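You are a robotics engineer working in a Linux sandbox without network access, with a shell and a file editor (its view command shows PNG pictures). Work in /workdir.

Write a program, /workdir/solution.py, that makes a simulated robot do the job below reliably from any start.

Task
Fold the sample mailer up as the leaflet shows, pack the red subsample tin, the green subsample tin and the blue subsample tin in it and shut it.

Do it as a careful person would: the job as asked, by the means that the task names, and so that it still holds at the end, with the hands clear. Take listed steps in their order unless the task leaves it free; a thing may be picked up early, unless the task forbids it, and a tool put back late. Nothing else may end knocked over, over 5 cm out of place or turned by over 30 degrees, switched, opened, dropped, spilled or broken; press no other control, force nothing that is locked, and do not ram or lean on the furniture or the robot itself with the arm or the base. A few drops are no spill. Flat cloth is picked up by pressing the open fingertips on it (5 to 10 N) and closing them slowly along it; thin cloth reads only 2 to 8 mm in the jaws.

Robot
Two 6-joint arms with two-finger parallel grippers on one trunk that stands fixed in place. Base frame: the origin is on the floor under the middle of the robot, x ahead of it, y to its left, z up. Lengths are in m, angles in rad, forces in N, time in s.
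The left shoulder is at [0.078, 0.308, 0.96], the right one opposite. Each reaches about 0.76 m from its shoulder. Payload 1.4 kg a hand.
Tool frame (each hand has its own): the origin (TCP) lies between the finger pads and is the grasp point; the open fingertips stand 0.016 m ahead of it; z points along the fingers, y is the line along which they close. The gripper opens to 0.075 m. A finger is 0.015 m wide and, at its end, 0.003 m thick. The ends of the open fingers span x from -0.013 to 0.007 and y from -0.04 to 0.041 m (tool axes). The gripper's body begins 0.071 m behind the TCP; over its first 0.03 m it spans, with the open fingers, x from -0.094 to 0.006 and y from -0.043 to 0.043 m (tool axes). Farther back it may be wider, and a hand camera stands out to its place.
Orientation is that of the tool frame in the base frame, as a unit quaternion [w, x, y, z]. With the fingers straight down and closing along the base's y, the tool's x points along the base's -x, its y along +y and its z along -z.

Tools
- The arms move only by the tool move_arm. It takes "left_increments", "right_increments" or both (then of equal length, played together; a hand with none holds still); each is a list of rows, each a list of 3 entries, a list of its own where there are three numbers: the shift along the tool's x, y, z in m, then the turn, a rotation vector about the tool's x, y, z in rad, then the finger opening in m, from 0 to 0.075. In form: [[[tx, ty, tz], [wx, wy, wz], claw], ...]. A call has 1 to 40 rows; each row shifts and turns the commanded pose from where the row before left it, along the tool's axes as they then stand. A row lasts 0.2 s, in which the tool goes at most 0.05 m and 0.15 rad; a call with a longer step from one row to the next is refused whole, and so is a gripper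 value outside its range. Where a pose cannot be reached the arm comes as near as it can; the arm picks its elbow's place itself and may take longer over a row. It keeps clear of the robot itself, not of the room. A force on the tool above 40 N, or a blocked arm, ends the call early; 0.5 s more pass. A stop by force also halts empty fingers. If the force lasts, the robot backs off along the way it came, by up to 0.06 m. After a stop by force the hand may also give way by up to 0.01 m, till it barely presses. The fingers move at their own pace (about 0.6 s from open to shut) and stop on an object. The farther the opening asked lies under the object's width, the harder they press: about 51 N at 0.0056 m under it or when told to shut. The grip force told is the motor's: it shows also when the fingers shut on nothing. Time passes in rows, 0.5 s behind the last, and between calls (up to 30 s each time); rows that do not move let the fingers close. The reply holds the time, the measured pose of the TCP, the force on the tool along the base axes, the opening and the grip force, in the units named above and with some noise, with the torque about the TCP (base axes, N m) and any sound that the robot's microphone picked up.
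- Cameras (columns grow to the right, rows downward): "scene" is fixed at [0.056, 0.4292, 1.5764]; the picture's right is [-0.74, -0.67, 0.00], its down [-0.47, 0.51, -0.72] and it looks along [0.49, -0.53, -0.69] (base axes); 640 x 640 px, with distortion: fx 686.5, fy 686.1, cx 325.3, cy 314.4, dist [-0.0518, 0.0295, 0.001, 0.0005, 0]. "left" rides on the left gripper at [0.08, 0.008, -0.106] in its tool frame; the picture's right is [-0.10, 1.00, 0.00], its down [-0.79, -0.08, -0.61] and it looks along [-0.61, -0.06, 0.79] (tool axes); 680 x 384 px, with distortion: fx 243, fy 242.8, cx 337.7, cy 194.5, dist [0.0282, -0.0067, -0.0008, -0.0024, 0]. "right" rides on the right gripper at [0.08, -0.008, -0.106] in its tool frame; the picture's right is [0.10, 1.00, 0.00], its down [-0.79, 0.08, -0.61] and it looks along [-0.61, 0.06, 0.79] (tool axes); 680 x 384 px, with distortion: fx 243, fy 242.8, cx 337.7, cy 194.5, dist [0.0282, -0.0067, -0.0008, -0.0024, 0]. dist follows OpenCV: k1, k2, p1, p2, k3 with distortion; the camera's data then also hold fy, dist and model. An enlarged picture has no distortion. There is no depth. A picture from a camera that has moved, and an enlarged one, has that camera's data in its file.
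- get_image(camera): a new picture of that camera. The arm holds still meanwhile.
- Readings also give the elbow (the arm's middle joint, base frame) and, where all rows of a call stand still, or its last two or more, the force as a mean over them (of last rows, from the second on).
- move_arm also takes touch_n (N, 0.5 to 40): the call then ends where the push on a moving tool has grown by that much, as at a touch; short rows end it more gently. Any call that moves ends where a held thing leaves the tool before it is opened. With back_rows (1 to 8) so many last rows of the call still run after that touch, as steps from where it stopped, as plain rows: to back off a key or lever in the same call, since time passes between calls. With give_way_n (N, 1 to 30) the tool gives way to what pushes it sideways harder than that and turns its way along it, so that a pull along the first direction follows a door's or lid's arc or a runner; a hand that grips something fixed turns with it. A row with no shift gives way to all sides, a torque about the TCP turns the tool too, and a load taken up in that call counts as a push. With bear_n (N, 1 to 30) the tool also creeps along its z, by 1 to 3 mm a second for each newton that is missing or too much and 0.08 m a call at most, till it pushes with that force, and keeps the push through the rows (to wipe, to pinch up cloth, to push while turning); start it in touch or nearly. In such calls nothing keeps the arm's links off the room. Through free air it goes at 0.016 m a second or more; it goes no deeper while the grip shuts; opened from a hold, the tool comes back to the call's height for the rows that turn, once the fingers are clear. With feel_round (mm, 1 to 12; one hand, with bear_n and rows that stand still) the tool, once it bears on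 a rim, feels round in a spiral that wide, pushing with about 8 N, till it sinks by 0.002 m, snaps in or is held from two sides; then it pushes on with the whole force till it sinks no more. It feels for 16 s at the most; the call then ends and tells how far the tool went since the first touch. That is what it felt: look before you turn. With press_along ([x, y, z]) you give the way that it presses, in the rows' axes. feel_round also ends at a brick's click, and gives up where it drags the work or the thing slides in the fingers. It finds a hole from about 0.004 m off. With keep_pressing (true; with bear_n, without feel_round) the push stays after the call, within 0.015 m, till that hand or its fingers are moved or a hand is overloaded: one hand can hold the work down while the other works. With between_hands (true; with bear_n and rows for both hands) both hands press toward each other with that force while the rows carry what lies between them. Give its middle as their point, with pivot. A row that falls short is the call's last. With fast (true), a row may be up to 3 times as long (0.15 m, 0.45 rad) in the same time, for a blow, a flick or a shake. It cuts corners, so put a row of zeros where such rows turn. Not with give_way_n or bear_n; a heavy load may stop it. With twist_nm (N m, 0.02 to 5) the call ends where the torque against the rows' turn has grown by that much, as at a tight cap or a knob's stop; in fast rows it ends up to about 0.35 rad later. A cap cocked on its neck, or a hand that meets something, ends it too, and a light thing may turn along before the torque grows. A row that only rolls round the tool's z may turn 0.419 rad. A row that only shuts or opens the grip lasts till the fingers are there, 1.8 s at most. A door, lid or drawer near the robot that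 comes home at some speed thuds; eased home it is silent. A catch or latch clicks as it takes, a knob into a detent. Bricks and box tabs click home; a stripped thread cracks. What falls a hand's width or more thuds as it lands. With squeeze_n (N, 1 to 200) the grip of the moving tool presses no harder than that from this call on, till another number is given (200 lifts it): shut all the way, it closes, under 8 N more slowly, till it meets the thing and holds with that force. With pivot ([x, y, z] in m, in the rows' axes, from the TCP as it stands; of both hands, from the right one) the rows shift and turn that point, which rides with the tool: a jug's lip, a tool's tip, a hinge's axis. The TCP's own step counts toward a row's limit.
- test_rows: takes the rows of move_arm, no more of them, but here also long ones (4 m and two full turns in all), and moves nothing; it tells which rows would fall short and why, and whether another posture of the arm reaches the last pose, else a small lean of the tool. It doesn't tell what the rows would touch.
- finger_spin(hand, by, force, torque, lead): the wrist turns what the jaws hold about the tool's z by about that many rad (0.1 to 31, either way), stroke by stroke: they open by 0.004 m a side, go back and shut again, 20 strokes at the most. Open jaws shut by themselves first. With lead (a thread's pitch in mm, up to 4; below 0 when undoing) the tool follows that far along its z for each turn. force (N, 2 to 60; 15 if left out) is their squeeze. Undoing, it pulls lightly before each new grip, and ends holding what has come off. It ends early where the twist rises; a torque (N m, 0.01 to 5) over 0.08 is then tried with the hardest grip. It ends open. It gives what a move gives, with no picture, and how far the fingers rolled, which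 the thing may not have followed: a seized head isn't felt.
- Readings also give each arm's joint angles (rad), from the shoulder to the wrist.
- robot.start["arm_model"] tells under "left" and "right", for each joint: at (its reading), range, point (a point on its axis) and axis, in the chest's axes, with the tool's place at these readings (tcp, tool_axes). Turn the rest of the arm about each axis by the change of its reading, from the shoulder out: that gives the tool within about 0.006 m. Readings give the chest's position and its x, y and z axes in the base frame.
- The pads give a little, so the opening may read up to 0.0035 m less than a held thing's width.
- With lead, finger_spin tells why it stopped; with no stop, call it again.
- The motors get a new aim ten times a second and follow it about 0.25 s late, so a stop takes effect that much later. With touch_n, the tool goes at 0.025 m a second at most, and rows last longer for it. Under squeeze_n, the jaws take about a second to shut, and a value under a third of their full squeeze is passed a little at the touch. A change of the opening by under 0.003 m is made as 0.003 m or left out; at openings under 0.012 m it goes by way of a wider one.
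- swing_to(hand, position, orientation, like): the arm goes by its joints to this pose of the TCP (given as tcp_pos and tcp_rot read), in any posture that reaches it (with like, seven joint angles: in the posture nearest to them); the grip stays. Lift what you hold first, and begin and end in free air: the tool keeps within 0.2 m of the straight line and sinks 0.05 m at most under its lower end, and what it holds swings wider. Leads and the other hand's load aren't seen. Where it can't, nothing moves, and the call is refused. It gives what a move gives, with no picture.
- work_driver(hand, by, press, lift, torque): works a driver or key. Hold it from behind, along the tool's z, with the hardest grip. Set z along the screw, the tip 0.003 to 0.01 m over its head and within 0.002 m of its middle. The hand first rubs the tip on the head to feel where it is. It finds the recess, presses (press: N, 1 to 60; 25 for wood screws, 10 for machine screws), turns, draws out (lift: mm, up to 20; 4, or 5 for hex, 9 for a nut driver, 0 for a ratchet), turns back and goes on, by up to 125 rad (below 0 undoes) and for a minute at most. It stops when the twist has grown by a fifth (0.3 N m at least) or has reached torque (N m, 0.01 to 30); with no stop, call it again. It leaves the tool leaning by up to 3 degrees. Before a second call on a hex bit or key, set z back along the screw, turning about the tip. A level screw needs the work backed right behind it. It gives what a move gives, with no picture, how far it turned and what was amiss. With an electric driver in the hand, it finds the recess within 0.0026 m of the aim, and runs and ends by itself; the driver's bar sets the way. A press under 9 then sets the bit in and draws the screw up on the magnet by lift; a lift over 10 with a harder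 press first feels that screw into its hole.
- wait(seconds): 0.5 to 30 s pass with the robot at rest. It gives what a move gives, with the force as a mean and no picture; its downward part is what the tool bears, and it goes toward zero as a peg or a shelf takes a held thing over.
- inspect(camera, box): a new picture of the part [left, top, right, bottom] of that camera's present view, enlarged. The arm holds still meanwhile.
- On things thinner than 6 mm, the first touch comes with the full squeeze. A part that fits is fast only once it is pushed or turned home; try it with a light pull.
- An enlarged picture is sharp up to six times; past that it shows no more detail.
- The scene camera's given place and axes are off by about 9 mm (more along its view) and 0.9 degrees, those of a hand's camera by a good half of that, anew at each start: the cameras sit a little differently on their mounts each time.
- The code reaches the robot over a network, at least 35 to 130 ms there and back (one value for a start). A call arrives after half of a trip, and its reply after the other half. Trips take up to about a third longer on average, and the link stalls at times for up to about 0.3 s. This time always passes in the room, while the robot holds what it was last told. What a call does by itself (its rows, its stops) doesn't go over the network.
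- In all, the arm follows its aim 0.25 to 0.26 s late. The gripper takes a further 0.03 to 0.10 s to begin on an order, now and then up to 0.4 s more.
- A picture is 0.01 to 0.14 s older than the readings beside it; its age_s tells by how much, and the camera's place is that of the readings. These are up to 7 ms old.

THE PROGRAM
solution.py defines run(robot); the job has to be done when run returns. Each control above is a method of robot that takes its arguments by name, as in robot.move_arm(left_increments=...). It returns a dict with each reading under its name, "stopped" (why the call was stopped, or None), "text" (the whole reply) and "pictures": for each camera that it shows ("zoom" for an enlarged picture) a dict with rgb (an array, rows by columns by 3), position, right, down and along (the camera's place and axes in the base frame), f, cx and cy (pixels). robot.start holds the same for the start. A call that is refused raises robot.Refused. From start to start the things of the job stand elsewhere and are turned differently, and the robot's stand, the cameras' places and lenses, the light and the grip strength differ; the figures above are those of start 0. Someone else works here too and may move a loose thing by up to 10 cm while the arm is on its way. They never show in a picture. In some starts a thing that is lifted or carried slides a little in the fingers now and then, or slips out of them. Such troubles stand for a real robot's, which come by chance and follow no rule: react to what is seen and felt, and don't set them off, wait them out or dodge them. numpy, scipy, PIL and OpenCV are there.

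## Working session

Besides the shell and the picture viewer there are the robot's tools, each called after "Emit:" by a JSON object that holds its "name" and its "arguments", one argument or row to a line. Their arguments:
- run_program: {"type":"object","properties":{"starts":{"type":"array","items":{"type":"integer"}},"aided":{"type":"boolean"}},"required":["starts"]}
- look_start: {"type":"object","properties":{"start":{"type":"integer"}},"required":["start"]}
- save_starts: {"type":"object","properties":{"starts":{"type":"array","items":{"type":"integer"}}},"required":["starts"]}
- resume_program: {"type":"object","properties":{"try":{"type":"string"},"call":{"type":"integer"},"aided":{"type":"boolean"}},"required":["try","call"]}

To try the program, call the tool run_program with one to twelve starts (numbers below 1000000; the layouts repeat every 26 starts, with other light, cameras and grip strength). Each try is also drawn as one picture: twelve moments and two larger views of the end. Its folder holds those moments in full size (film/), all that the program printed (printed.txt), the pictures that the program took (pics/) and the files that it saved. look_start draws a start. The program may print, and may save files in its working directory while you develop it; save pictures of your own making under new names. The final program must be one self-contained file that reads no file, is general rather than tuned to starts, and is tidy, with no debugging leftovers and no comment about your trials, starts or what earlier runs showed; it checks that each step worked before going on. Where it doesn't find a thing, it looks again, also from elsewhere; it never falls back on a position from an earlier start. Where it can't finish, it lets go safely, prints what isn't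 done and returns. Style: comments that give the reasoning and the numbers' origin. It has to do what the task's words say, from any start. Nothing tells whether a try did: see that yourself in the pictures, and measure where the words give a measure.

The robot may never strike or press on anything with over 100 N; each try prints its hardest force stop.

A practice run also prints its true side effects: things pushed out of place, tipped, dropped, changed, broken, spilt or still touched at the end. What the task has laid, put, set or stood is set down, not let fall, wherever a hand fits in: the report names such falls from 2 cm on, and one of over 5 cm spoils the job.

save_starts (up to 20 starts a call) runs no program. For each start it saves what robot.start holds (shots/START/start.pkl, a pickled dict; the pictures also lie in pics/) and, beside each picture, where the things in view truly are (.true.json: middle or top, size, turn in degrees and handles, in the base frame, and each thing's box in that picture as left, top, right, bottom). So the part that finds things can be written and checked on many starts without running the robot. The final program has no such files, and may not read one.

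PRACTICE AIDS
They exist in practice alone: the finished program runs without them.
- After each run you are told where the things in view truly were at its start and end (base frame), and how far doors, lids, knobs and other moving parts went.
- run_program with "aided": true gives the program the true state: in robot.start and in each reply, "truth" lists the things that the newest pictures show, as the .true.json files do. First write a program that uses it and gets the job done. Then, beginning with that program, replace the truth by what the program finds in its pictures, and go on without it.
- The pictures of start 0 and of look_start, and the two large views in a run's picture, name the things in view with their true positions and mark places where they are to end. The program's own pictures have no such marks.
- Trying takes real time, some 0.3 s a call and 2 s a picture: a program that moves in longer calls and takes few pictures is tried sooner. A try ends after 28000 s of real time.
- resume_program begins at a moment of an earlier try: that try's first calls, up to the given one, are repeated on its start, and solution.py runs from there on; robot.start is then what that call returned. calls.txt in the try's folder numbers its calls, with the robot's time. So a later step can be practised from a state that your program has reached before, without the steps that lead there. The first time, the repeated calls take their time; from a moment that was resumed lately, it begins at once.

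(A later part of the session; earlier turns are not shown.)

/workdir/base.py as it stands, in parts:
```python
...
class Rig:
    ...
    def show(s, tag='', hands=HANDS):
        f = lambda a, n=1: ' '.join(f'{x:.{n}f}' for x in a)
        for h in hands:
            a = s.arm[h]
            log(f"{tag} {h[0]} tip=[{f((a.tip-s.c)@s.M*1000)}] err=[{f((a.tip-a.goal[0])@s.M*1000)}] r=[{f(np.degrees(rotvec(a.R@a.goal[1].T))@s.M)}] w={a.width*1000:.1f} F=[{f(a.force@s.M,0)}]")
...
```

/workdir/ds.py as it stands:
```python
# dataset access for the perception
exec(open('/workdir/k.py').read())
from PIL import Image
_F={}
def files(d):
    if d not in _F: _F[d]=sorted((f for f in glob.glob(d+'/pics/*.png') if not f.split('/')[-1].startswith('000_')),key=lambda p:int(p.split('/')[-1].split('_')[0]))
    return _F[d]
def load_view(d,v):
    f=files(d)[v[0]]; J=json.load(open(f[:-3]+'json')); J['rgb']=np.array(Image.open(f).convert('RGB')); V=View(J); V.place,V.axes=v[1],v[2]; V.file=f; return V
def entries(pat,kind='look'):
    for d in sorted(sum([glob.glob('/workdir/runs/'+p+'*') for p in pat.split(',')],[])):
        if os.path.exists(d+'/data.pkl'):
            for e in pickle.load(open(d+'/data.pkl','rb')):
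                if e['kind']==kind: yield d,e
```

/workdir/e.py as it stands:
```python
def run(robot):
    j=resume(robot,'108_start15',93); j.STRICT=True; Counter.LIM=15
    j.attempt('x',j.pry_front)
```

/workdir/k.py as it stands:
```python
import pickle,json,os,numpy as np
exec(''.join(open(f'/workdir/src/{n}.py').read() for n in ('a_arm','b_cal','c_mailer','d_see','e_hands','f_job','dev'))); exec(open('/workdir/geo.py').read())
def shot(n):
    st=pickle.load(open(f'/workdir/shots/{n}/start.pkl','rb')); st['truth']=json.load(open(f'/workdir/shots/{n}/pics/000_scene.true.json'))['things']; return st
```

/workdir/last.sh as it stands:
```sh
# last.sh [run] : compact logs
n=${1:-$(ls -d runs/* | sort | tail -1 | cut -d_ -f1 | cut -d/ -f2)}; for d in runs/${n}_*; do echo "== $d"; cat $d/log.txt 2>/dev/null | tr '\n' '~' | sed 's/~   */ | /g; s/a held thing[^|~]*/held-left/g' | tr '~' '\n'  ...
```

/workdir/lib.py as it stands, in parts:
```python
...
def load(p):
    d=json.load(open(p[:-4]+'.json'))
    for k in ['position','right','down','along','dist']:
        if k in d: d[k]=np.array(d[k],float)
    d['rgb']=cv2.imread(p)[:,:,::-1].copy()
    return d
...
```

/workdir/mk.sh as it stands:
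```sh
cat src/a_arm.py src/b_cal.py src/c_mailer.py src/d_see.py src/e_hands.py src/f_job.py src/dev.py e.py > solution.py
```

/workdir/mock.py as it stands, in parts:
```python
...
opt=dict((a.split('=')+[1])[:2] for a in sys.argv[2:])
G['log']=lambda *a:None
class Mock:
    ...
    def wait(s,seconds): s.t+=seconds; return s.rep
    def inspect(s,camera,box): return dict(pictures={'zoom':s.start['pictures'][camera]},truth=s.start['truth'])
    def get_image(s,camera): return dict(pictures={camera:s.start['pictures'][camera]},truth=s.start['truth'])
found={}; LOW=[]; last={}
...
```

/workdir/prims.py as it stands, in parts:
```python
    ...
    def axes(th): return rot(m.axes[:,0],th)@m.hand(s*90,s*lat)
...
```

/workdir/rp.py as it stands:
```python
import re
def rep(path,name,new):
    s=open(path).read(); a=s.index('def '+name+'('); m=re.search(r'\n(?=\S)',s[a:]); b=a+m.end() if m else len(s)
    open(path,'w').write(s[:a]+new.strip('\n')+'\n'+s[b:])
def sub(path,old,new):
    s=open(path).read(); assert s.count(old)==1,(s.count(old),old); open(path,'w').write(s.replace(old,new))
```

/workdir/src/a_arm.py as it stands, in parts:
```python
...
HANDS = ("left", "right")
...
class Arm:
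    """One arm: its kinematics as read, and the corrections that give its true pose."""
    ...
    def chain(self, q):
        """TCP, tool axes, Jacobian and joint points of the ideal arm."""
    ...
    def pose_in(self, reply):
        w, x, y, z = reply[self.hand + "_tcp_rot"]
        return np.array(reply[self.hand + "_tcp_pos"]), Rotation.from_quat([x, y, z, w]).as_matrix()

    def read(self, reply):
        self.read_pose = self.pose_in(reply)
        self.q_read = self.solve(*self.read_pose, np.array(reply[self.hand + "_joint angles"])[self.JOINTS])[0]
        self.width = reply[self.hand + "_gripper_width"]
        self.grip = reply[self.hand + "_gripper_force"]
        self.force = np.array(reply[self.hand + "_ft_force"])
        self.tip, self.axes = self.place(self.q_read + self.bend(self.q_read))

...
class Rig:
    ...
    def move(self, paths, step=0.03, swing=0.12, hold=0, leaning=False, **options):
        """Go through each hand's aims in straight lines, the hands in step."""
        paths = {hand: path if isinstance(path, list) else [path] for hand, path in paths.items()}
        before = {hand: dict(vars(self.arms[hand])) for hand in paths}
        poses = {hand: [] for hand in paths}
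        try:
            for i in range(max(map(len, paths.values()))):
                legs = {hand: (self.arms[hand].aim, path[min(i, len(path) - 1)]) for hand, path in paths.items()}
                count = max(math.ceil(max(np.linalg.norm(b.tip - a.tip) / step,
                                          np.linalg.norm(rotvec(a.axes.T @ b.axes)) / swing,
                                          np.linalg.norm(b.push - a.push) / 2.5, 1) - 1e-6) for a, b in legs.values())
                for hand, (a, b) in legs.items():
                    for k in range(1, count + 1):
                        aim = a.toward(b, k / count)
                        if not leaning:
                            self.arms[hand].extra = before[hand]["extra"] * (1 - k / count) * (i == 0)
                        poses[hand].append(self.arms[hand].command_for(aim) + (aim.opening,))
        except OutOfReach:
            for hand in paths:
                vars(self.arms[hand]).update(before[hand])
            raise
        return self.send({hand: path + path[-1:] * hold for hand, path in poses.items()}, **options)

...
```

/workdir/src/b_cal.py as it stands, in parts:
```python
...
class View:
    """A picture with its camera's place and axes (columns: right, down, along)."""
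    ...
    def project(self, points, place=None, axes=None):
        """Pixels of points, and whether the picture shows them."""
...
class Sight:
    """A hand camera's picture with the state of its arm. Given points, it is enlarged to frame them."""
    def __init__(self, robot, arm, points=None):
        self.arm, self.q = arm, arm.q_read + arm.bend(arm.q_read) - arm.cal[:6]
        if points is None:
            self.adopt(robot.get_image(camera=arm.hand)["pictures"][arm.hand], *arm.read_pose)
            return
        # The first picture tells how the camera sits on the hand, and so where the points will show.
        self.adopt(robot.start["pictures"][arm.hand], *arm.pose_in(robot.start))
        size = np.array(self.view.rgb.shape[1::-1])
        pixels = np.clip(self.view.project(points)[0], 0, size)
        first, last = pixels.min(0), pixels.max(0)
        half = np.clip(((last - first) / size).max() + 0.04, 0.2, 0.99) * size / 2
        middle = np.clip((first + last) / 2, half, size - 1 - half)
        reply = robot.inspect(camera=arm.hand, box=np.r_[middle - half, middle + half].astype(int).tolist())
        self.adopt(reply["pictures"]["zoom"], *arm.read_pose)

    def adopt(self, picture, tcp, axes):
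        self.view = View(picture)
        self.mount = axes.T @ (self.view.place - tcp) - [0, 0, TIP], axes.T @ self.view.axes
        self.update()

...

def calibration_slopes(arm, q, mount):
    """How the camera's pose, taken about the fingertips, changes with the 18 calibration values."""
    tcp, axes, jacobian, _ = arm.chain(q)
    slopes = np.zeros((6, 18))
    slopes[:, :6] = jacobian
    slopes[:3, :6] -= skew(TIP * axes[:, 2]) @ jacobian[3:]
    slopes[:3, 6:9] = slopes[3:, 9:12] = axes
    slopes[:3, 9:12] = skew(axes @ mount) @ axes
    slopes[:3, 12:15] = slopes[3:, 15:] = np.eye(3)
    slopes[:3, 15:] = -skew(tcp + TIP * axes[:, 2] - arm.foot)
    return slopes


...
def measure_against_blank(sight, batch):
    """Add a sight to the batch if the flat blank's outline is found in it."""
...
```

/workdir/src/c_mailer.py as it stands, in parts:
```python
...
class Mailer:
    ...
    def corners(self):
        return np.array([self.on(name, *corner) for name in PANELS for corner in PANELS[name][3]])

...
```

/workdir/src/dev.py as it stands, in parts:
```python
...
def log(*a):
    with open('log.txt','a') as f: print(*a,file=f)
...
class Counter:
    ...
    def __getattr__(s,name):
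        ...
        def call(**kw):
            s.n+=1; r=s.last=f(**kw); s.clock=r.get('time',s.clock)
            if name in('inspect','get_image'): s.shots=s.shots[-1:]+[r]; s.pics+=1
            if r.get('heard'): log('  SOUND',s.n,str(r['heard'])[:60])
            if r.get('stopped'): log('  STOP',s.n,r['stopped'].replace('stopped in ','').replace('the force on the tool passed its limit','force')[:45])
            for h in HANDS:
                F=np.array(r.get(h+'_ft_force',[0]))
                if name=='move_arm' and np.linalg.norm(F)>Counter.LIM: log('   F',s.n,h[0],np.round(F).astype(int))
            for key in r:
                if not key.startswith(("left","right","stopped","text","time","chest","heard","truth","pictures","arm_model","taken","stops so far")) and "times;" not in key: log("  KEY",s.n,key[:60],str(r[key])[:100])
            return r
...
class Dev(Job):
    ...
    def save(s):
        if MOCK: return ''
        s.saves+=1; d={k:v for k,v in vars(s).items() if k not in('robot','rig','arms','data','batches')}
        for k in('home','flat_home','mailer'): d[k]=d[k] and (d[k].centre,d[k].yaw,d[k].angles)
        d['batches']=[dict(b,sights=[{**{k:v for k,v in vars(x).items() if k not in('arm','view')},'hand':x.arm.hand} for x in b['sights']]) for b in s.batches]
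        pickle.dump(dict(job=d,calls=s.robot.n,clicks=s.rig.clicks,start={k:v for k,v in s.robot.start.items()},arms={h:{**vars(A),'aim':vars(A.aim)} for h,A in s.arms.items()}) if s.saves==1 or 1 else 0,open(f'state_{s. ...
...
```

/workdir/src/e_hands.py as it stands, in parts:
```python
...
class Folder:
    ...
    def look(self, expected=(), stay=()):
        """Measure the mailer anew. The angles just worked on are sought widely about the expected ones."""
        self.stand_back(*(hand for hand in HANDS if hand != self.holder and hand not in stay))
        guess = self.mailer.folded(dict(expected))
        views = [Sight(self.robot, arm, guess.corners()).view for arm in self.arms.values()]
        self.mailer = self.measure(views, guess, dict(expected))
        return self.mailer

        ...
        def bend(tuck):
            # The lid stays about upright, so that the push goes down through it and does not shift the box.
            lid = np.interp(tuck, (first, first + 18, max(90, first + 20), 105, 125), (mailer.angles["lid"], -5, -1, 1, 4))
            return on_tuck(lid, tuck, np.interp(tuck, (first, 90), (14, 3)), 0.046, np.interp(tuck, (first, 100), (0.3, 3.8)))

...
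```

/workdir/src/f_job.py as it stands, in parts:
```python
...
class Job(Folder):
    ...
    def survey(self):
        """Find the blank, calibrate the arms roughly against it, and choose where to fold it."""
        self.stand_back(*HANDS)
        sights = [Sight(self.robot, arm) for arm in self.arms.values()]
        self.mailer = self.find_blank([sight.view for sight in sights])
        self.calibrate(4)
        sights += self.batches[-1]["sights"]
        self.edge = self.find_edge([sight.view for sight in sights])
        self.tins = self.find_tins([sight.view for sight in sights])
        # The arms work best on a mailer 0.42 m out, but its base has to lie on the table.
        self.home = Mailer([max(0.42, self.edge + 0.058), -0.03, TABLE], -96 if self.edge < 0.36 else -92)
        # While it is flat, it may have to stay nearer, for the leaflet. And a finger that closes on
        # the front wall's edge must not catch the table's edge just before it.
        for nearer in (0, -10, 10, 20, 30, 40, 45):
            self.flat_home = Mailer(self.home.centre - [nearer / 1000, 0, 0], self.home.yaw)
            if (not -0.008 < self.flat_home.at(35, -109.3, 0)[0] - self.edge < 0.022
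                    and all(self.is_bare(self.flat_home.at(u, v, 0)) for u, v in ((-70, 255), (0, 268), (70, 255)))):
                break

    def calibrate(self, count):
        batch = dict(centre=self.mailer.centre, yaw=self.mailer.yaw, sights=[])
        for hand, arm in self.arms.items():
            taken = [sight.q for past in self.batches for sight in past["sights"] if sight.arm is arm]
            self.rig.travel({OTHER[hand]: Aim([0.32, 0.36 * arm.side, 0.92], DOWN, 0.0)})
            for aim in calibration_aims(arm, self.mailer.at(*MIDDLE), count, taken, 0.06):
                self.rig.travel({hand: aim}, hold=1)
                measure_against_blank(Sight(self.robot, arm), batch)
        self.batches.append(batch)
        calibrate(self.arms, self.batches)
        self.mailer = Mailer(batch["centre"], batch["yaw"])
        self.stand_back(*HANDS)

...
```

View /workdir/v/m.png

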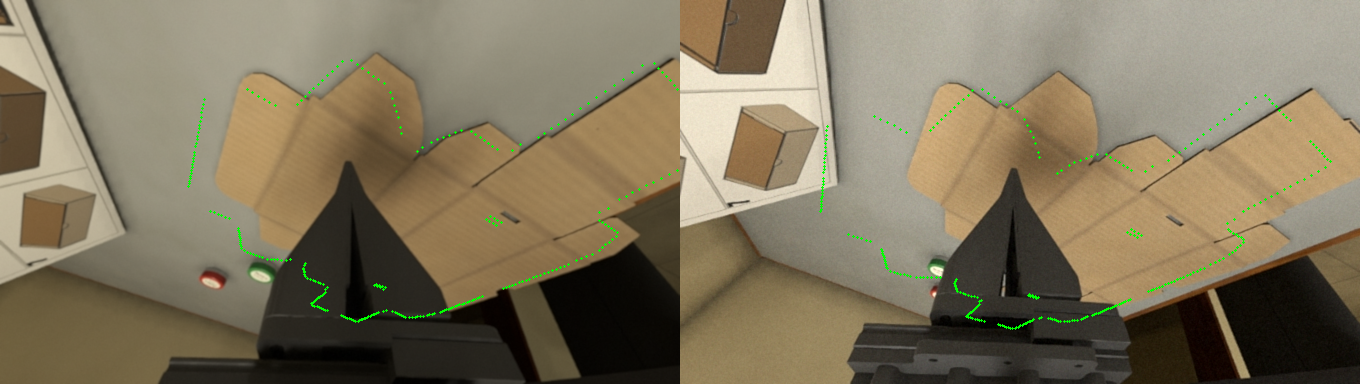

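```bash
cd /workdir && python3 - <<'E'
import pickle,numpy as np,json,glob
np.set_printoptions(precision=1,suppress=True,linewidth=200)
for s,c in ((15,93),(14,111)):
    exec(open('ds.py').read())
    d=pickle.load(open(f'runs/108_start{s}/state_{c}.pkl','rb'))
    for b in d['job']['batches']:
        for x in b['sights']:
            if x['miss']>3 or x is b['sights'][0]: print(s,x['hand'],round(x['miss']),x['mount'][0]*1000,np.degrees(x['q']))
    M=pickle.load(open(f'runs/108_start{s}/moves.pkl','rb'))
    for m in M:
        if 'calibrate' in m['by'] and np.abs(m['err']).max()>0.03: print('  ',m['call'],m['h'],np.degrees(m['err']),np.degrees(m['q']-m['q0']))
for d,e in entries('108_start1[45]','cal'):
    print([json.load(open(files(d)[v[0]][:-3]+'json')).get('age_s') for v in e['views']])
E
cat runs/108_start15/log.txt | head -12; sed -n 58,66p runs/108_start15/calls.txt
```

```text
15 left 1 [  79.5    9.3 -122.4] [ 26.9  15.2 128.9   5.7  82.8 -81.4]
15 left 1 [  80.1    9.1 -121.8] [ 22.7  -3.3 146.6   4.4  81.  -90. ]
15 right 60 [  79.9   -6.7 -117.7] [ 17.7  76.4  24.5  82.   84.6 -94.3]
   63 right [-0.1  3.1 -2.2  2.  -0.3 -0.2] [ -14.3   63.7 -107.8   70.6   -0.4  -13.3]
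14 left 1 [  79.5    9.5 -122.4] [ 24.6  31.4  97.6  42.3  70.  -87.3]
14 left 21 [  78.9    7.9 -123.1] [ 32.9  70.4  30.5  76.8  85.2 -11.3]
14 left 40 [  77.8    7.6 -121.3] [ 58.9  53.1  61.4  58.8 115.4  13.1]
14 right 3 [  79.7   -7.3 -122.3] [ 25.6  65.1  33.   83.3  76.9 -45.7]
14 left 1 [  79.2    9.5 -122. ] [ 21.2  19.1 121.2   7.3  89.2 -77.2]
14 right 19 [  79.    -8.4 -124.6] [ 19.6  68.   36.5  75.5  83.4 -90.2]
   18 right [ 0.1  0.8 -2.8  0.9 -0.1  0.5] [ -19.6   24.3  -44.6   25.6  -29.2 -126.1]
   72 right [-0.   0.7 -2.   0.4 -0.3  0.1] [-15.4  59.  -97.8  65.6  -1.5 -14.4]
[0.034, 0.041, 0.026, 0.037, 0.025, 0.029, 0.036, 0.042]
[0.039, 0.032, 0.048, 0.02, 0.041, 0.037, 0.035, 0.039, 0.032, 0.051, 0.047, 0.029]
[0.105, 0.105, 0.082, 0.08, 0.095, 0.081, 0.088, 0.082]
[0.085, 0.083, 0.08, 0.099, 0.087, 0.103, 0.085, 0.109, 0.088, 0.096, 0.099, 0.09]
0 find the mailer and the tins
   cal [5.2 1.6] 0.39 miss 1.2 1.1 1.4 0.9 0.7 0.7 0.8 0.7
22 put the red tin aside
   tin [0. 0.] 0
   tin [ 0. -2.] 0
38 calibrate the arms
   cal [4.1 2.3] 0.36 miss 1.1 0.8 1.0 1.9 1.5 1.1 0.9 0.7 0.9 0.6 1.3 60.3
65 crease the left side flap
   79 M7,3,0 liw=13
79 crease the right side flap
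   93 M8,4,0 riw=11
93 crease the front wall
58 103.7 s get_image
59 108.3 s move_arm
60 108.4 s get_image
61 111.0 s move_arm
62 111.1 s get_image
63 115.5 s move_arm
64 115.6 s get_image
65 119.9 s move_arm
66 122.0 s move_arm
```

```bash
cd /workdir && python3 - <<'E'
import pickle,numpy as np,json,glob
np.set_printoptions(precision=2,suppress=True,linewidth=200)
exec(open('ds.py').read())
for s,c in ((15,93),(14,111)):
    d=pickle.load(open(f'runs/108_start{s}/state_{c}.pkl','rb')); A={h:Arm(d['start'],h) for h in HANDS}
    for b in d['job']['batches']:
        for x in b['sights']:
            tcp,ax,J,pts=A[x['hand']].chain(x['q'])
            if x['miss']>3 or x['q'][2]<1.2: print(s,x['hand'],round(x['miss']),'tcp',tcp,'z',ax[:,2],'elbow',pts[2],'wrist',pts[3],pts[4],np.degrees(x['q']).round())
E
python3 - <<'E'
from PIL import Image
a=Image.open('/workdir/shots/15/pics/000_scene.png').convert('RGB'); b=Image.open('/workdir/shots/14/pics/000_scene.png').convert('RGB')
M=Image.new('RGB',(1280,640)); M.paste(a,(0,0)); M.paste(b,(640,0)); M.save('/workdir/v/m.png')
E
```

```text
15 left 1 tcp [0.5  0.13 0.85] z [-0.13 -0.19 -0.97] elbow [0.3  0.21 1.08] wrist [0.54 0.12 1.09] [0.57 0.1  1.01] [ 21.  64.  37.  82.  77. -50.]
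15 left 2 tcp [ 0.36 -0.07  0.84] z [ 0.42  0.14 -0.9 ] elbow [0.19 0.09 1.1 ] wrist [ 0.32 -0.12  1.07] [ 0.34 -0.16  1.  ] [ 58.  57.  55.  61. 116.  13.]
15 right 1 tcp [ 0.48 -0.1   0.82] z [-0.01  0.1  -0.99] elbow [ 0.28 -0.19  1.09] wrist [ 0.51 -0.08  1.07] [ 0.55 -0.06  0.99] [ 26.  60.  50.  68.  85. -18.]
15 left 1 tcp [ 0.42 -0.05  0.83] z [ 0.31  0.14 -0.94] elbow [0.2  0.1  1.09] wrist [ 0.35 -0.11  1.04] [ 0.37 -0.14  0.97] [ 55.  60.  54.  62. 109. -66.]
15 right 1 tcp [0.36 0.03 0.84] z [ 0.11 -0.15 -0.98] elbow [ 0.22 -0.13  1.11] wrist [0.39 0.06 1.08] [0.41 0.09 1.  ] [ 48.  55.  56.  71. 101.  46.]
15 right 60 tcp [ 0.56 -0.17  0.79] z [-0.08  0.08 -0.99] elbow [ 0.32 -0.22  1.02] wrist [ 0.56 -0.14  1.03] [ 0.6  -0.13  0.96] [ 18.  76.  24.  82.  85. -94.]
14 left 21 tcp [0.47 0.03 0.82] z [-0.01 -0.09 -1.  ] elbow [0.29 0.15 1.05] wrist [0.5  0.02 1.06] [ 0.53 -0.01  0.99] [ 33.  70.  30.  77.  85. -11.]
14 left 40 tcp [ 0.35 -0.06  0.84] z [ 0.42  0.13 -0.9 ] elbow [0.18 0.1  1.12] wrist [ 0.31 -0.11  1.07] [ 0.33 -0.15  1.  ] [ 59.  53.  61.  59. 115.  13.]
14 right 3 tcp [ 0.48 -0.09  0.85] z [-0.12  0.19 -0.97] elbow [ 0.29 -0.19  1.07] wrist [ 0.52 -0.08  1.1 ] [ 0.55 -0.06  1.02] [ 26.  65.  33.  83.  77. -46.]
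14 left 1 tcp [ 0.43 -0.04  0.85] z [ 0.03  0.07 -1.  ] elbow [0.26 0.14 1.08] wrist [ 0.46 -0.02  1.09] [ 0.49 -0.04  1.02] [38. 64. 36. 81. 94. 85.]
14 right 1 tcp [0.34 0.04 0.84] z [ 0.09 -0.14 -0.99] elbow [ 0.21 -0.12  1.12] wrist [0.37 0.07 1.08] [0.4  0.1  1.01] [50. 54. 57. 72. 99. 50.]
14 right 19 tcp [ 0.56 -0.15  0.81] z [-0.04  0.11 -0.99] elbow [ 0.31 -0.21  1.06] wrist [ 0.55 -0.13  1.06] [ 0.58 -0.11  0.98] [ 20.  68.  36.  76.  83. -90.]
```

View /workdir/v/m.png

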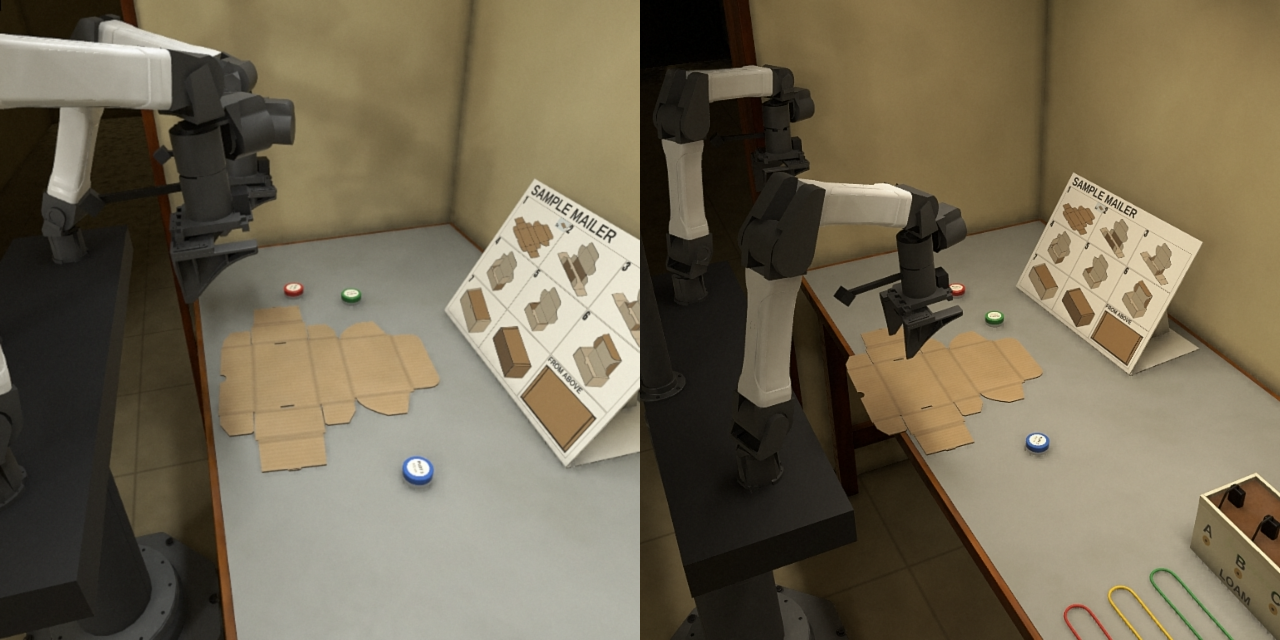

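```bash
cd /workdir && python3 - <<'E'
import pickle,numpy as np,json,glob
np.set_printoptions(precision=1,suppress=True,linewidth=200)
M=[m for f in glob.glob('runs/108*/moves.pkl') for m in pickle.load(open(f,'rb')) if not m['push'].any() and m['at'][2]>0.748]
print(len(M))
for j in range(6):
    out=[]
    for lo,hi in ((0,1),(1,3),(3,10),(10,30),(30,200)):
        S=[m for m in M if lo<=np.degrees(abs(m['q'][j]-m['q0'][j]))<hi and abs(m['lead'][j])>.9]
        e=np.array([np.degrees(m['err'][j])*np.sign(m['lead'][j]) for m in S])
        out.append(f'{len(e):3d} {e.mean():5.2f}±{e.std():.2f}' if len(e) else '      -       ')
    print(j,' | '.join(out))
for k in ('travel','other'):
    S=[m for m in M if ('travel' in m['by'])==(k=='travel')]
    t=np.array([m['tip']*1000 for m in S]); print(k,len(S),t.mean(0),t.std(0),np.percentile(np.linalg.norm(t,axis=1),(50,90,100)))
E
```

```text
175
0  25  0.13±0.17 |   5  0.07±0.18 |  16  0.01±0.24 |  89  0.08±0.21 |  36  0.23±0.25
1   9  0.30±0.16 |   6  0.46±0.43 |  42  0.33±0.30 |  78  0.28±0.37 |  40  0.35±0.53
2   1  1.78±0.00 |  36  0.41±0.35 |  34  0.14±0.33 |  50  0.10±0.38 |  53  0.13±0.81
3   4  0.27±0.21 |   6  0.59±0.42 |  43 -0.09±0.55 |  73  0.05±0.65 |  48 -0.12±0.59
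4  48  0.28±0.24 |   6  0.22±0.18 |  41  0.03±0.20 |  39 -0.12±0.24 |  31 -0.42±0.44
5  18  0.23±0.17 |   7  0.13±0.26 |  12  0.01±0.21 |  68 -0.24±0.42 |  55 -0.32±0.41
travel 140 [-1.1  0.2 -0.6] [2.8 1.8 2.8] [ 3.3  6.5 20.5]
other 35 [ 2.1 -0.1  1.5] [5.  2.8 4. ] [ 7.8  9.4 11.7]
```

```bash
cd /workdir && python3 - <<'E'
exec(open('rp.py').read())
sub('src/a_arm.py',"""        poses = {hand: [] for hand in paths}
        try:
            for i in range(max(map(len, paths.values()))):
""","""        poses, length = {hand: [] for hand in paths}, max(map(len, paths.values()))
        try:
            for i in range(length):
""")
sub('src/a_arm.py',"""                for hand, (a, b) in legs.items():
                    for k in range(1, count + 1):
""","""                marks = list(range(1, count + 1))
                if i == length - 1 and any(np.linalg.norm(b.tip - a.tip) > 0.013 * count for a, b in legs.values()):
                    marks[-1:] = count - 0.4, count - 0.1, count    # stopped abruptly, the arm overshoots and sticks there
                for hand, (a, b) in legs.items():
                    for k in marks:
""")
sub('src/b_cal.py',"""        self.arm, self.q = arm, arm.q_read + arm.bend(arm.q_read) - arm.cal[:6]
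        if points is None:
            self.adopt(robot.get_image(camera=arm.hand)["pictures"][arm.hand], *arm.read_pose)
            return
        # The first picture tells how the camera sits on the hand, and so where the points will show.
        self.adopt(robot.start["pictures"][arm.hand], *arm.pose_in(robot.start))
        size = np.array(self.view.rgb.shape[1::-1])
        pixels = np.clip(self.view.project(points)[0], 0, size)
        first, last = pixels.min(0), pixels.max(0)
        half = np.clip(((last - first) / size).max() + 0.04, 0.2, 0.99) * size / 2
        middle = np.clip((first + last) / 2, half, size - 1 - half)
        reply = robot.inspect(camera=arm.hand, box=np.r_[middle - half, middle + half].astype(int).tolist())
        self.adopt(reply["pictures"]["zoom"], *arm.read_pose)

    def adopt(self, picture, tcp, axes):
        self.view = View(picture)
""","""        self.arm = arm
        if points is None:
            reply, name = robot.get_image(camera=arm.hand), arm.hand
        else:
            # The first picture tells how the camera sits on the hand, and so where the points will show.
            self.adopt(robot.start["pictures"][arm.hand], *arm.pose_in(robot.start))
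            size = np.array(self.view.rgb.shape[1::-1])
            pixels = np.clip(self.view.project(points)[0], 0, size)
            first, last = pixels.min(0), pixels.max(0)
            half = np.clip(((last - first) / size).max() + 0.04, 0.2, 0.99) * size / 2
            middle = np.clip((first + last) / 2, half, size - 1 - half)
            reply = robot.inspect(camera=arm.hand, box=np.r_[middle - half, middle + half].astype(int).tolist())
            name = "zoom"
        before = arm.tip
        arm.read(reply)
        self.steady = np.linalg.norm(arm.tip - before) < 0.0007
        self.adopt(reply["pictures"][name], *arm.read_pose)

    def adopt(self, picture, tcp, axes):
        arm = self.arm
        self.view, self.q = View(picture), arm.q_read + arm.bend(arm.q_read) - arm.cal[:6]
""")
sub('src/b_cal.py',"""def calibration_slopes(""","""def steady_sight(robot, arm, points=None):
    \"\"\"A picture is older than the readings beside it, so one from a hand that still sways is taken again.\"\"\"
    for _ in range(3):
        sight = Sight(robot, arm, points)
        if sight.steady:
            break
        arm.read(robot.wait(seconds=0.5))
    return sight


def calibration_slopes(""")
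sub('src/f_job.py',"measure_against_blank(Sight(self.robot, arm), batch)","measure_against_blank(steady_sight(self.robot, arm), batch)")
sub('src/f_job.py',"sights = [Sight(self.robot, arm) for","sights = [steady_sight(self.robot, arm) for")
sub('src/e_hands.py',"views = [Sight(self.robot, arm, guess.corners()).view","views = [steady_sight(self.robot, arm, guess.corners()).view")
sub('mock.py',"return dict(pictures={'zoom':s.start['pictures'][camera]},truth=s.start['truth'])","return dict(s.rep,pictures={'zoom':s.start['pictures'][camera]},truth=s.start['truth'])")
sub('mock.py',"return dict(pictures={camera:s.start['pictures'][camera]},truth=s.start['truth'])","return dict(s.rep,pictures={camera:s.start['pictures'][camera]},truth=s.start['truth'])")
E
echo "def run(robot): j=begin(robot); j.STRICT=True; j.go()" > e.py; sh mk.sh; python3 mock.py 15,14,13
```

```text
15 ok calls 479 time 861 rows 2757 pics 92
14 ok calls 478 time 857 rows 2742 pics 92
13 ok calls 509 time 911 rows 2935 pics 98
    raise_back>raise_back:r lean 5
```

Emit:
{"name": "run_program", "arguments": {
  "starts": [15,14,13],
  "aided": true
}}

```text
start 15: the program ran to its end; ended at 3 s after 2 calls; force stops 0; side effects: none; picture: runs/110_start15/film.png
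truly, at the start (base frame, m): sample mailer middle [0.427, -0.042, 0.741], turned -97.0 degrees; subsample tin middle [0.498, 0.216, 0.749], turned -120.0 degrees; sample mailer inside top [0.431, -0.042, 0.743], turned -97.0 degrees; subsample tin middle [0.609, 0.157, 0.749], turned -179.0 degrees; subsample tin middle [0.563, -0.313, 0.749], turned -100.0 degrees; sample mailer left front ear middle [0.361, 0.079, 0.741], turned to -0.0 degrees (shut 90.0, open 0.0); sample mailer left inner wall middle [0.448, 0.144, 0.741], turned to -0.0 degrees (shut 90.0, open 0.0); sample mailer left wall top middle [0.445, 0.112, 0.741], turned to -0.0 degrees (shut 90.0, open 0.0); sample mailer left outer wall middle [0.441, 0.08, 0.741], turned to -0.0 degrees (shut 90.0, open 0.0); sample mailer right front ear middle [0.336, -0.144, 0.741], turned to -0.0 degrees (shut 90.0, open 0.0); sample mailer front wall middle [0.347, -0.032, 0.741], turned to 0.0 degrees (shut 90.0, open 0.0); sample mailer right outer wall middle [0.413, -0.163, 0.741], turned to -0.0 degrees (shut 90.0, open 0.0); sample mailer left back ear middle [0.518, 0.061, 0.741], turned to 0.0 degrees (shut 90.0, open 0.0); sample mailer right wall top middle [0.409, -0.195, 0.741], turned to -0.0 degrees (shut 90.0, open 0.0); sample mailer right inner wall middle [0.406, -0.227, 0.741], turned to -0.0 degrees (shut 90.0, open 0.0); sample mailer right back ear middle [0.493, -0.162, 0.741], turned to 0.0 degrees (shut 90.0, open 0.0)
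truly, at the end (base frame, m): sample mailer middle [0.427, -0.042, 0.741], turned -97.0 degrees; subsample tin middle [0.498, 0.216, 0.749], turned -120.0 degrees; sample mailer inside top [0.431, -0.042, 0.743], turned -97.0 degrees; subsample tin middle [0.609, 0.157, 0.749], turned -179.0 degrees; subsample tin middle [0.563, -0.313, 0.749], turned -100.0 degrees; sample mailer right inner wall middle [0.406, -0.227, 0.741], turned to -0.0 degrees (shut 90.0, open 0.0); sample mailer right wall top middle [0.409, -0.195, 0.741], turned to -0.0 degrees (shut 90.0, open 0.0); sample mailer left inner wall middle [0.448, 0.144, 0.741], turned to -0.0 degrees (shut 90.0, open 0.0); sample mailer right front ear middle [0.336, -0.144, 0.741], turned to -0.0 degrees (shut 90.0, open 0.0); sample mailer right outer wall middle [0.413, -0.163, 0.741], turned to -0.0 degrees (shut 90.0, open 0.0); sample mailer left front ear middle [0.361, 0.079, 0.741], turned to -0.0 degrees (shut 90.0, open 0.0); sample mailer left wall top middle [0.445, 0.112, 0.741], turned to -0.0 degrees (shut 90.0, open 0.0); sample mailer left outer wall middle [0.441, 0.08, 0.741], turned to -0.0 degrees (shut 90.0, open 0.0); sample mailer right back ear middle [0.493, -0.162, 0.741], turned to 0.0 degrees (shut 90.0, open 0.0); sample mailer left back ear middle [0.518, 0.061, 0.741], turned to 0.0 degrees (shut 90.0, open 0.0); sample mailer front wall middle [0.347, -0.032, 0.741], turned to 0.0 degrees (shut 90.0, open 0.0)
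truly, parts that move: sample mailer left front ear turns from 90 (shut) to 0 (open) degrees: -0 at the start, -0 to -0 on the way, -0 at the end; sample mailer left inner wall turns from 90 (shut) to 0 (open) degrees: -0 at the start, -0 to -0 on the way, -0 at the end; sample mailer left wall top turns from 90 (shut) to 0 (open) degrees: -0 at the start, -0 to -0 on the way, -0 at the end; sample mailer left outer wall turns from 90 (shut) to 0 (open) degrees: -0 at the start, -0 to -0 on the way, -0 at the end; sample mailer right front ear turns from 90 (shut) to 0 (open) degrees: -0 at the start, -0 to -0 on the way, -0 at the end; sample mailer front wall turns from 90 (shut) to 0 (open) degrees: 0 at the start, 0 to 0 on the way, 0 at the end; sample mailer right outer wall turns from 90 (shut) to 0 (open) degrees: -0 at the start, -0 to -0 on the way, -0 at the end; sample mailer left back ear turns from 90 (shut) to 0 (open) degrees: 0 at the start, 0 to 0 on the way, 0 at the end

start 14: the program ran to its end; ended at 3 s after 2 calls; force stops 0; side effects: none; picture: runs/110_start14/film.png
truly, at the start (base frame, m): sample mailer middle [0.415, -0.036, 0.741], turned -94.0 degrees; subsample tin middle [0.647, 0.247, 0.749], turned -32.0 degrees; sample mailer inside top [0.419, -0.037, 0.743], turned -94.0 degrees; subsample tin middle [0.669, 0.095, 0.749], turned 157.0 degrees; subsample tin middle [0.541, -0.316, 0.749], turned -140.0 degrees; sample mailer right front ear middle [0.329, -0.143, 0.741], turned to -0.0 degrees (shut 90.0, open 0.0); sample mailer right wall top middle [0.405, -0.191, 0.741], turned to -0.0 degrees (shut 90.0, open 0.0); sample mailer right outer wall middle [0.407, -0.158, 0.741], turned to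 -0.0 degrees (shut 90.0, open 0.0); sample mailer right inner wall middle [0.402, -0.222, 0.741], turned to -0.0 degrees (shut 90.0, open 0.0); sample mailer right back ear middle [0.486, -0.154, 0.741], turned to 0.0 degrees (shut 90.0, open 0.0); sample mailer front wall middle [0.335, -0.031, 0.741], turned to -0.0 degrees (shut 90.0, open 0.0); sample mailer back wall middle [0.496, -0.042, 0.741], turned to -0.0 degrees (shut 90.0, open 0.0); sample mailer right lid wing middle [0.568, -0.15, 0.741], turned to 0.0 degrees (shut 90.0, open 0.0); sample mailer left front ear middle [0.344, 0.081, 0.741], turned to -0.0 degrees (shut 90.0, open 0.0); sample mailer lid middle [0.574, -0.047, 0.741], turned to -0.0 degrees (shut 90.0, open 0.0); sample mailer left outer wall middle [0.423, 0.086, 0.741], turned to -0.0 degrees (shut 90.0, open 0.0)
truly, at the end (base frame, m): sample mailer middle [0.415, -0.036, 0.741], turned -94.0 degrees; subsample tin middle [0.647, 0.247, 0.749], turned -32.0 degrees; sample mailer inside top [0.419, -0.037, 0.743], turned -94.0 degrees; subsample tin middle [0.669, 0.095, 0.749], turned 157.0 degrees; subsample tin middle [0.541, -0.316, 0.749], turned -140.0 degrees; sample mailer right inner wall middle [0.402, -0.222, 0.741], turned to -0.0 degrees (shut 90.0, open 0.0); sample mailer left inner wall middle [0.428, 0.15, 0.741], turned to -0.0 degrees (shut 90.0, open 0.0); sample mailer right wall top middle [0.405, -0.191, 0.741], turned to -0.0 degrees (shut 90.0, open 0.0); sample mailer left wall top middle [0.426, 0.118, 0.741], turned to -0.0 degrees (shut 90.0, open 0.0); sample mailer left front ear middle [0.344, 0.081, 0.741], turned to -0.0 degrees (shut 90.0, open 0.0); sample mailer right front ear middle [0.329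, -0.143, 0.741], turned to -0.0 degrees (shut 90.0, open 0.0); sample mailer right outer wall middle [0.407, -0.158, 0.741], turned to -0.0 degrees (shut 90.0, open 0.0); sample mailer left outer wall middle [0.423, 0.086, 0.741], turned to -0.0 degrees (shut 90.0, open 0.0); sample mailer right back ear middle [0.486, -0.154, 0.741], turned to 0.0 degrees (shut 90.0, open 0.0); sample mailer left back ear middle [0.502, 0.071, 0.741], turned to 0.0 degrees (shut 90.0, open 0.0); sample mailer front wall middle [0.335, -0.031, 0.741], turned to -0.0 degrees (shut 90.0, open 0.0)
truly, parts that move: sample mailer right front ear turns from 90 (shut) to 0 (open) degrees: -0 at the start, -0 to -0 on the way, -0 at the end; sample mailer right wall top turns from 90 (shut) to 0 (open) degrees: -0 at the start, -0 to -0 on the way, -0 at the end; sample mailer right outer wall turns from 90 (shut) to 0 (open) degrees: -0 at the start, -0 to -0 on the way, -0 at the end; sample mailer right inner wall turns from 90 (shut) to 0 (open) degrees: -0 at the start, -0 to -0 on the way, -0 at the end; sample mailer right back ear turns from 90 (shut) to 0 (open) degrees: 0 at the start, 0 to 0 on the way, 0 at the end; sample mailer front wall turns from 90 (shut) to 0 (open) degrees: -0 at the start, -0 to -0 on the way, -0 at the end; sample mailer back wall turns from 90 (shut) to 0 (open) degrees: -0 at the start, -0 to -0 on the way, -0 at the end; sample mailer right lid wing turns from 90 (shut) to 0 (open) degrees: 0 at the start, 0 to 0 on the way, 0 at the end

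start 13: the program ran to its end; ended at 3 s after 2 calls; force stops 0; side effects: none; picture: runs/110_start13/film.png
truly, at the start (base frame, m): sample mailer middle [0.375, -0.171, 0.741], turned -136.0 degrees; subsample tin middle [0.294, 0.106, 0.749], turned -40.0 degrees; sample mailer inside top [0.378, -0.174, 0.743], turned -136.0 degrees; subsample tin middle [0.541, 0.161, 0.749], turned 125.0 degrees; subsample tin middle [0.544, -0.459, 0.749], turned 126.0 degrees; sample mailer right outer wall middle [0.286, -0.255, 0.741], turned to -0.0 degrees (shut 90.0, open 0.0); sample mailer right wall top middle [0.263, -0.278, 0.741], turned to -0.0 degrees (shut 90.0, open 0.0); sample mailer right back ear middle [0.348, -0.306, 0.741], turned to 0.0 degrees (shut 90.0, open 0.0); sample mailer right front ear middle [0.239, -0.191, 0.741], turned to -0.0 degrees (shut 90.0, open 0.0); sample mailer back wall middle [0.431, -0.229, 0.741], turned to -0.0 degrees (shut 90.0, open 0.0); sample mailer front wall middle [0.32, -0.113, 0.741], turned to 0.0 degrees (shut 90.0, open 0.0); sample mailer right inner wall middle [0.24, -0.299, 0.741], turned to -0.0 degrees (shut 90.0, open 0.0); sample mailer right lid wing middle [0.411, -0.357, 0.741], turned to 0.0 degrees (shut 90.0, open 0.0); sample mailer lid middle [0.485, -0.286, 0.741], turned to -0.0 degrees (shut 90.0, open 0.0); sample mailer left outer wall middle [0.464, -0.086, 0.741], turned to -0.0 degrees (shut 90.0, open 0.0); sample mailer left back ear middle [0.511, -0.15, 0.741], turned to 0.0 degrees (shut 90.0, open 0.0)
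truly, at the end (base frame, m): sample mailer middle [0.375, -0.171, 0.741], turned -136.0 degrees; subsample tin middle [0.294, 0.106, 0.749], turned -40.0 degrees; sample mailer inside top [0.378, -0.174, 0.743], turned -136.0 degrees; subsample tin middle [0.541, 0.161, 0.749], turned 125.0 degrees; subsample tin middle [0.544, -0.459, 0.749], turned 126.0 degrees; sample mailer right back ear middle [0.348, -0.306, 0.741], turned to 0.0 degrees (shut 90.0, open 0.0); sample mailer right outer wall middle [0.286, -0.255, 0.741], turned to -0.0 degrees (shut 90.0, open 0.0); sample mailer right wall top middle [0.263, -0.278, 0.741], turned to -0.0 degrees (shut 90.0, open 0.0); sample mailer right inner wall middle [0.24, -0.299, 0.741], turned to -0.0 degrees (shut 90.0, open 0.0); sample mailer right lid wing middle [0.411, -0.357, 0.741], turned to 0.0 degrees (shut 90.0, open 0.0); sample mailer back wall middle [0.431, -0.229, 0.741], turned to -0.0 degrees (shut 90.0, open 0.0); sample mailer right front ear middle [0.239, -0.191, 0.741], turned to -0.0 degrees (shut 90.0, open 0.0); sample mailer lid middle [0.485, -0.286, 0.741], turned to -0.0 degrees (shut 90.0, open 0.0); sample mailer front wall middle [0.32, -0.113, 0.741], turned to 0.0 degrees (shut 90.0, open 0.0); sample mailer tuck flap middle [0.537, -0.341, 0.741], turned to -0.0 degrees (shut 90.0, open 0.0); sample mailer left back ear middle [0.511, -0.15, 0.741], turned to 0.0 degrees (shut 90.0, open 0.0)
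truly, parts that move: sample mailer right outer wall turns from 90 (shut) to 0 (open) degrees: -0 at the start, -0 to -0 on the way, -0 at the end; sample mailer right wall top turns from 90 (shut) to 0 (open) degrees: -0 at the start, -0 to -0 on the way, -0 at the end; sample mailer right back ear turns from 90 (shut) to 0 (open) degrees: 0 at the start, 0 to 0 on the way, 0 at the end; sample mailer right front ear turns from 90 (shut) to 0 (open) degrees: -0 at the start, -0 to -0 on the way, -0 at the end; sample mailer back wall turns from 90 (shut) to 0 (open) degrees: -0 at the start, -0 to -0 on the way, -0 at the end; sample mailer front wall turns from 90 (shut) to 0 (open) degrees: 0 at the start, 0 to 0 on the way, 0 at the end; sample mailer right inner wall turns from 90 (shut) to 0 (open) degrees: -0 at the start, -0 to -0 on the way, -0 at the end; sample mailer right lid wing turns from 90 (shut) to 0 (open) degrees: 0 at the start, 0 to 0 on the way, 0 at the end
```

```bash
cd /workdir && sh last.sh
```

```text
== runs/110_start13
0 find the mailer and the tins
CRASH hat, done, lambda: move(*arguments) | 



^^^^^^^^^^^^ | File "solution.py", line 1407, in survey | sights = [steady_sight(self.robot, arm) for arm in self.arms.values()] | 











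^^^^^^^^^^^^^^^^^ | File "solution.py", line 530, in steady_sight | sight = Sight(robot, arm, points) | File "solution.py", line 509, in __init__ | arm.read(reply) | 







^^^^^^^ | File "solution.py", line 203, in read | self.read_pose = self.pose_in(reply) | 











^^^^^^^ | File "solution.py", line 199, in pose_in | w, x, y, z = reply[self.hand + "_tcp_rot"] | 




^^^^^^^^^^^^^^^^^^^^^^^^
KeyError: 'left_tcp_rot'

calls 2 pics 1 time 2 real 2
== runs/110_start14
0 find the mailer and the tins
CRASH hat, done, lambda: move(*arguments) | 



^^^^^^^^^^^^ | File "solution.py", line 1407, in survey | sights = [steady_sight(self.robot, arm) for arm in self.arms.values()] | 











^^^^^^^^^^^^^^^^^ | File "solution.py", line 530, in steady_sight | sight = Sight(robot, arm, points) | File "solution.py", line 509, in __init__ | arm.read(reply) | 







^^^^^^^ | File "solution.py", line 203, in read | self.read_pose = self.pose_in(reply) | 











^^^^^^^ | File "solution.py", line 199, in pose_in | w, x, y, z = reply[self.hand + "_tcp_rot"] | 




^^^^^^^^^^^^^^^^^^^^^^^^
KeyError: 'left_tcp_rot'

calls 2 pics 1 time 3 real 2
== runs/110_start15
0 find the mailer and the tins
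CRASH hat, done, lambda: move(*arguments) | 



^^^^^^^^^^^^ | File "solution.py", line 1407, in survey | sights = [steady_sight(self.robot, arm) for arm in self.arms.values()] | 











^^^^^^^^^^^^^^^^^ | File "solution.py", line 530, in steady_sight | sight = Sight(robot, arm, points) | File "solution.py", line 509, in __init__ | arm.read(reply) | 







^^^^^^^ | File "solution.py", line 203, in read | self.read_pose = self.pose_in(reply) | 











^^^^^^^ | File "solution.py", line 199, in pose_in | w, x, y, z = reply[self.hand + "_tcp_rot"] | 




^^^^^^^^^^^^^^^^^^^^^^^^
KeyError: 'left_tcp_rot'

calls 2 pics 1 time 3 real 2
```

```bash
cd /workdir && python3 - <<'E'
exec(open('rp.py').read())
s=open('src/b_cal.py').read()
a=s.index("        self.arm = arm\n        if points is None:"); b=s.index("        self.mount = axes.T")
s=s[:a]+'''        self.arm, self.q = arm, arm.q_read + arm.bend(arm.q_read) - arm.cal[:6]
        # The first picture tells how the camera sits on the hand, and so where the points will show.
        self.adopt(robot.start["pictures"][arm.hand], *arm.pose_in(robot.start))
        if points is None:
            picture = robot.get_image(camera=arm.hand)["pictures"][arm.hand]
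        else:
            size = np.array(self.view.rgb.shape[1::-1])
            pixels = np.clip(self.view.project(points)[0], 0, size)
            first, last = pixels.min(0), pixels.max(0)
            half = np.clip(((last - first) / size).max() + 0.04, 0.2, 0.99) * size / 2
            middle = np.clip((first + last) / 2, half, size - 1 - half)
            box = np.r_[middle - half, middle + half].astype(int).tolist()
            picture = robot.inspect(camera=arm.hand, box=box)["pictures"]["zoom"]
        at_rest = self.mount[0]
        self.adopt(picture, *arm.read_pose)
        self.steady = np.linalg.norm(self.mount[0] - at_rest) < 0.0012

    def adopt(self, picture, tcp, axes):
        self.view = View(picture)
'''+s[b:]
open('src/b_cal.py','w').write(s)
sub('mock.py',"dict(s.rep,pictures={'zoom'","dict(pictures={'zoom'")
sub('mock.py',"dict(s.rep,pictures={camera","dict(pictures={camera")
sub('mock.py',"G['log']=lambda *a:None","G['log']=lambda *a:None; G['steady_sight']=G['Sight']")
sub('src/dev.py',"            if name in('inspect','get_image')","            if name=='wait' and 'steady_sight' in [f.name for f in traceback.extract_stack()]: log('   sway')\n            if name in('inspect','get_image')")
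E
grep -n "robot.wait" src/*.py | head -3; grep -n "wait(" prims.py old/*.py | head -3; sh mk.sh; python3 mock.py 15
```

```text
src/b_cal.py:146:        arm.read(robot.wait(seconds=0.5))
src/e_hands.py:325:        self.robot.wait(seconds=8)
src/e_hands.py:380:        self.robot.wait(seconds=6)
prims.py:76:    x.robot.wait(seconds=8); x.look('pressed')
prims.py:120:    g.crank(hand,E,t0,top,lead=20,most=2.5); x.robot.wait(seconds=6)
prims.py:158:        g.crank(hand,A,28,92,lead=14,most=2); look('92'); x.robot.wait(seconds=3)
15 ok calls 479 time 861 rows 2757 pics 92
```

Emit:
{"name": "run_program", "arguments": {
  "starts": [15],
  "aided": true
}}

```text
start 15: the program ran to its end; ended at 696 s after 469 calls; force stops 0; side effects: mailer front is still touched; mailer left side is still touched; mailer left inner is still touched; picture: runs/111_start15/film.png
truly, at the start (base frame, m): sample mailer middle [0.427, -0.042, 0.741], turned -97.0 degrees; subsample tin middle [0.498, 0.216, 0.749], turned -120.0 degrees; sample mailer inside top [0.431, -0.042, 0.743], turned -97.0 degrees; subsample tin middle [0.609, 0.157, 0.749], turned -179.0 degrees; subsample tin middle [0.563, -0.313, 0.749], turned -100.0 degrees; sample mailer left front ear middle [0.361, 0.079, 0.741], turned to -0.0 degrees (shut 90.0, open 0.0); sample mailer left inner wall middle [0.448, 0.144, 0.741], turned to -0.0 degrees (shut 90.0, open 0.0); sample mailer left wall top middle [0.445, 0.112, 0.741], turned to -0.0 degrees (shut 90.0, open 0.0); sample mailer left outer wall middle [0.441, 0.08, 0.741], turned to -0.0 degrees (shut 90.0, open 0.0); sample mailer right front ear middle [0.336, -0.144, 0.741], turned to -0.0 degrees (shut 90.0,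 open 0.0); sample mailer front wall middle [0.347, -0.032, 0.741], turned to 0.0 degrees (shut 90.0, open 0.0); sample mailer right outer wall middle [0.413, -0.163, 0.741], turned to -0.0 degrees (shut 90.0, open 0.0); sample mailer left back ear middle [0.518, 0.061, 0.741], turned to 0.0 degrees (shut 90.0, open 0.0); sample mailer right wall top middle [0.409, -0.195, 0.741], turned to -0.0 degrees (shut 90.0, open 0.0); sample mailer right inner wall middle [0.406, -0.227, 0.741], turned to -0.0 degrees (shut 90.0, open 0.0); sample mailer right back ear middle [0.493, -0.162, 0.741], turned to 0.0 degrees (shut 90.0, open 0.0)
truly, at the end (base frame, m): sample mailer middle [0.422, -0.048, 0.741], turned -99.0 degrees; subsample tin middle [0.586, 0.257, 0.749], turned -113.0 degrees; sample mailer inside top [0.426, -0.049, 0.743], turned -99.0 degrees; subsample tin middle [0.609, 0.157, 0.749], turned -179.0 degrees; subsample tin middle [0.563, -0.313, 0.749], turned -100.0 degrees; sample mailer left wall top middle [0.436, 0.04, 0.801], turned to 69.3 degrees (shut 90.0, open 0.0); sample mailer left front ear middle [0.407, 0.045, 0.77], turned to 90.0 degrees (shut 90.0, open 0.0); sample mailer left inner wall middle [0.436, 0.037, 0.774], turned to 110.7 degrees (shut 90.0, open 0.0); sample mailer left outer wall middle [0.437, 0.043, 0.771], turned to 90.4 degrees (shut 90.0, open 0.0); sample mailer right front ear middle [0.378, -0.134, 0.77], turned to 85.8 degrees (shut 90.0, open 0.0); sample mailer left back ear middle [0.47, 0.035, 0.772], turned to 90.0 degrees (shut 90.0, open 0.0); sample mailer front wall middle [0.37, -0.04, 0.77], turned to 87.9 degrees (shut 90.0, open 0.0); sample mailer right outer wall middle [0.403, -0.169, 0.742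], turned to 0.8 degrees (shut 90.0, open 0.0); sample mailer right back ear middle [0.441, -0.146, 0.772], turned to 80.4 degrees (shut 90.0, open 0.0); sample mailer left lid wing middle [0.504, 0.043, 0.849], turned to 7.4 degrees (shut 90.0, open 0.0); sample mailer right wall top middle [0.398, -0.201, 0.742], turned to -0.6 degrees (shut 90.0, open 0.0)
truly, parts that move: sample mailer left front ear turns from 90 (shut) to 0 (open) degrees: -0 at the start, -0 to 141 on the way, 90 at the end; sample mailer left inner wall turns from 90 (shut) to 0 (open) degrees: -0 at the start, -0.7 to 115.6 on the way, 110.7 at the end; sample mailer left wall top turns from 90 (shut) to 0 (open) degrees: -0 at the start, -4.4 to 78.2 on the way, 69.3 at the end; sample mailer left outer wall turns from 90 (shut) to 0 (open) degrees: -0 at the start, -0.1 to 90.7 on the way, 90.4 at the end; sample mailer right front ear turns from 90 (shut) to 0 (open) degrees: -0 at the start, -0 to 146.8 on the way, 85.8 at the end; sample mailer front wall turns from 90 (shut) to 0 (open) degrees: 0 at the start, 0 to 99.4 on the way, 87.9 at the end; sample mailer right outer wall turns from 90 (shut) to 0 (open) degrees: -0 at the start, -0.1 to 1.2 on the way, 0.8 at the end; sample mailer left back ear turns from 90 (shut) to 0 (open) degrees: 0 at the start, -54.5 to 130.6 on the way, 90 at the end
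```

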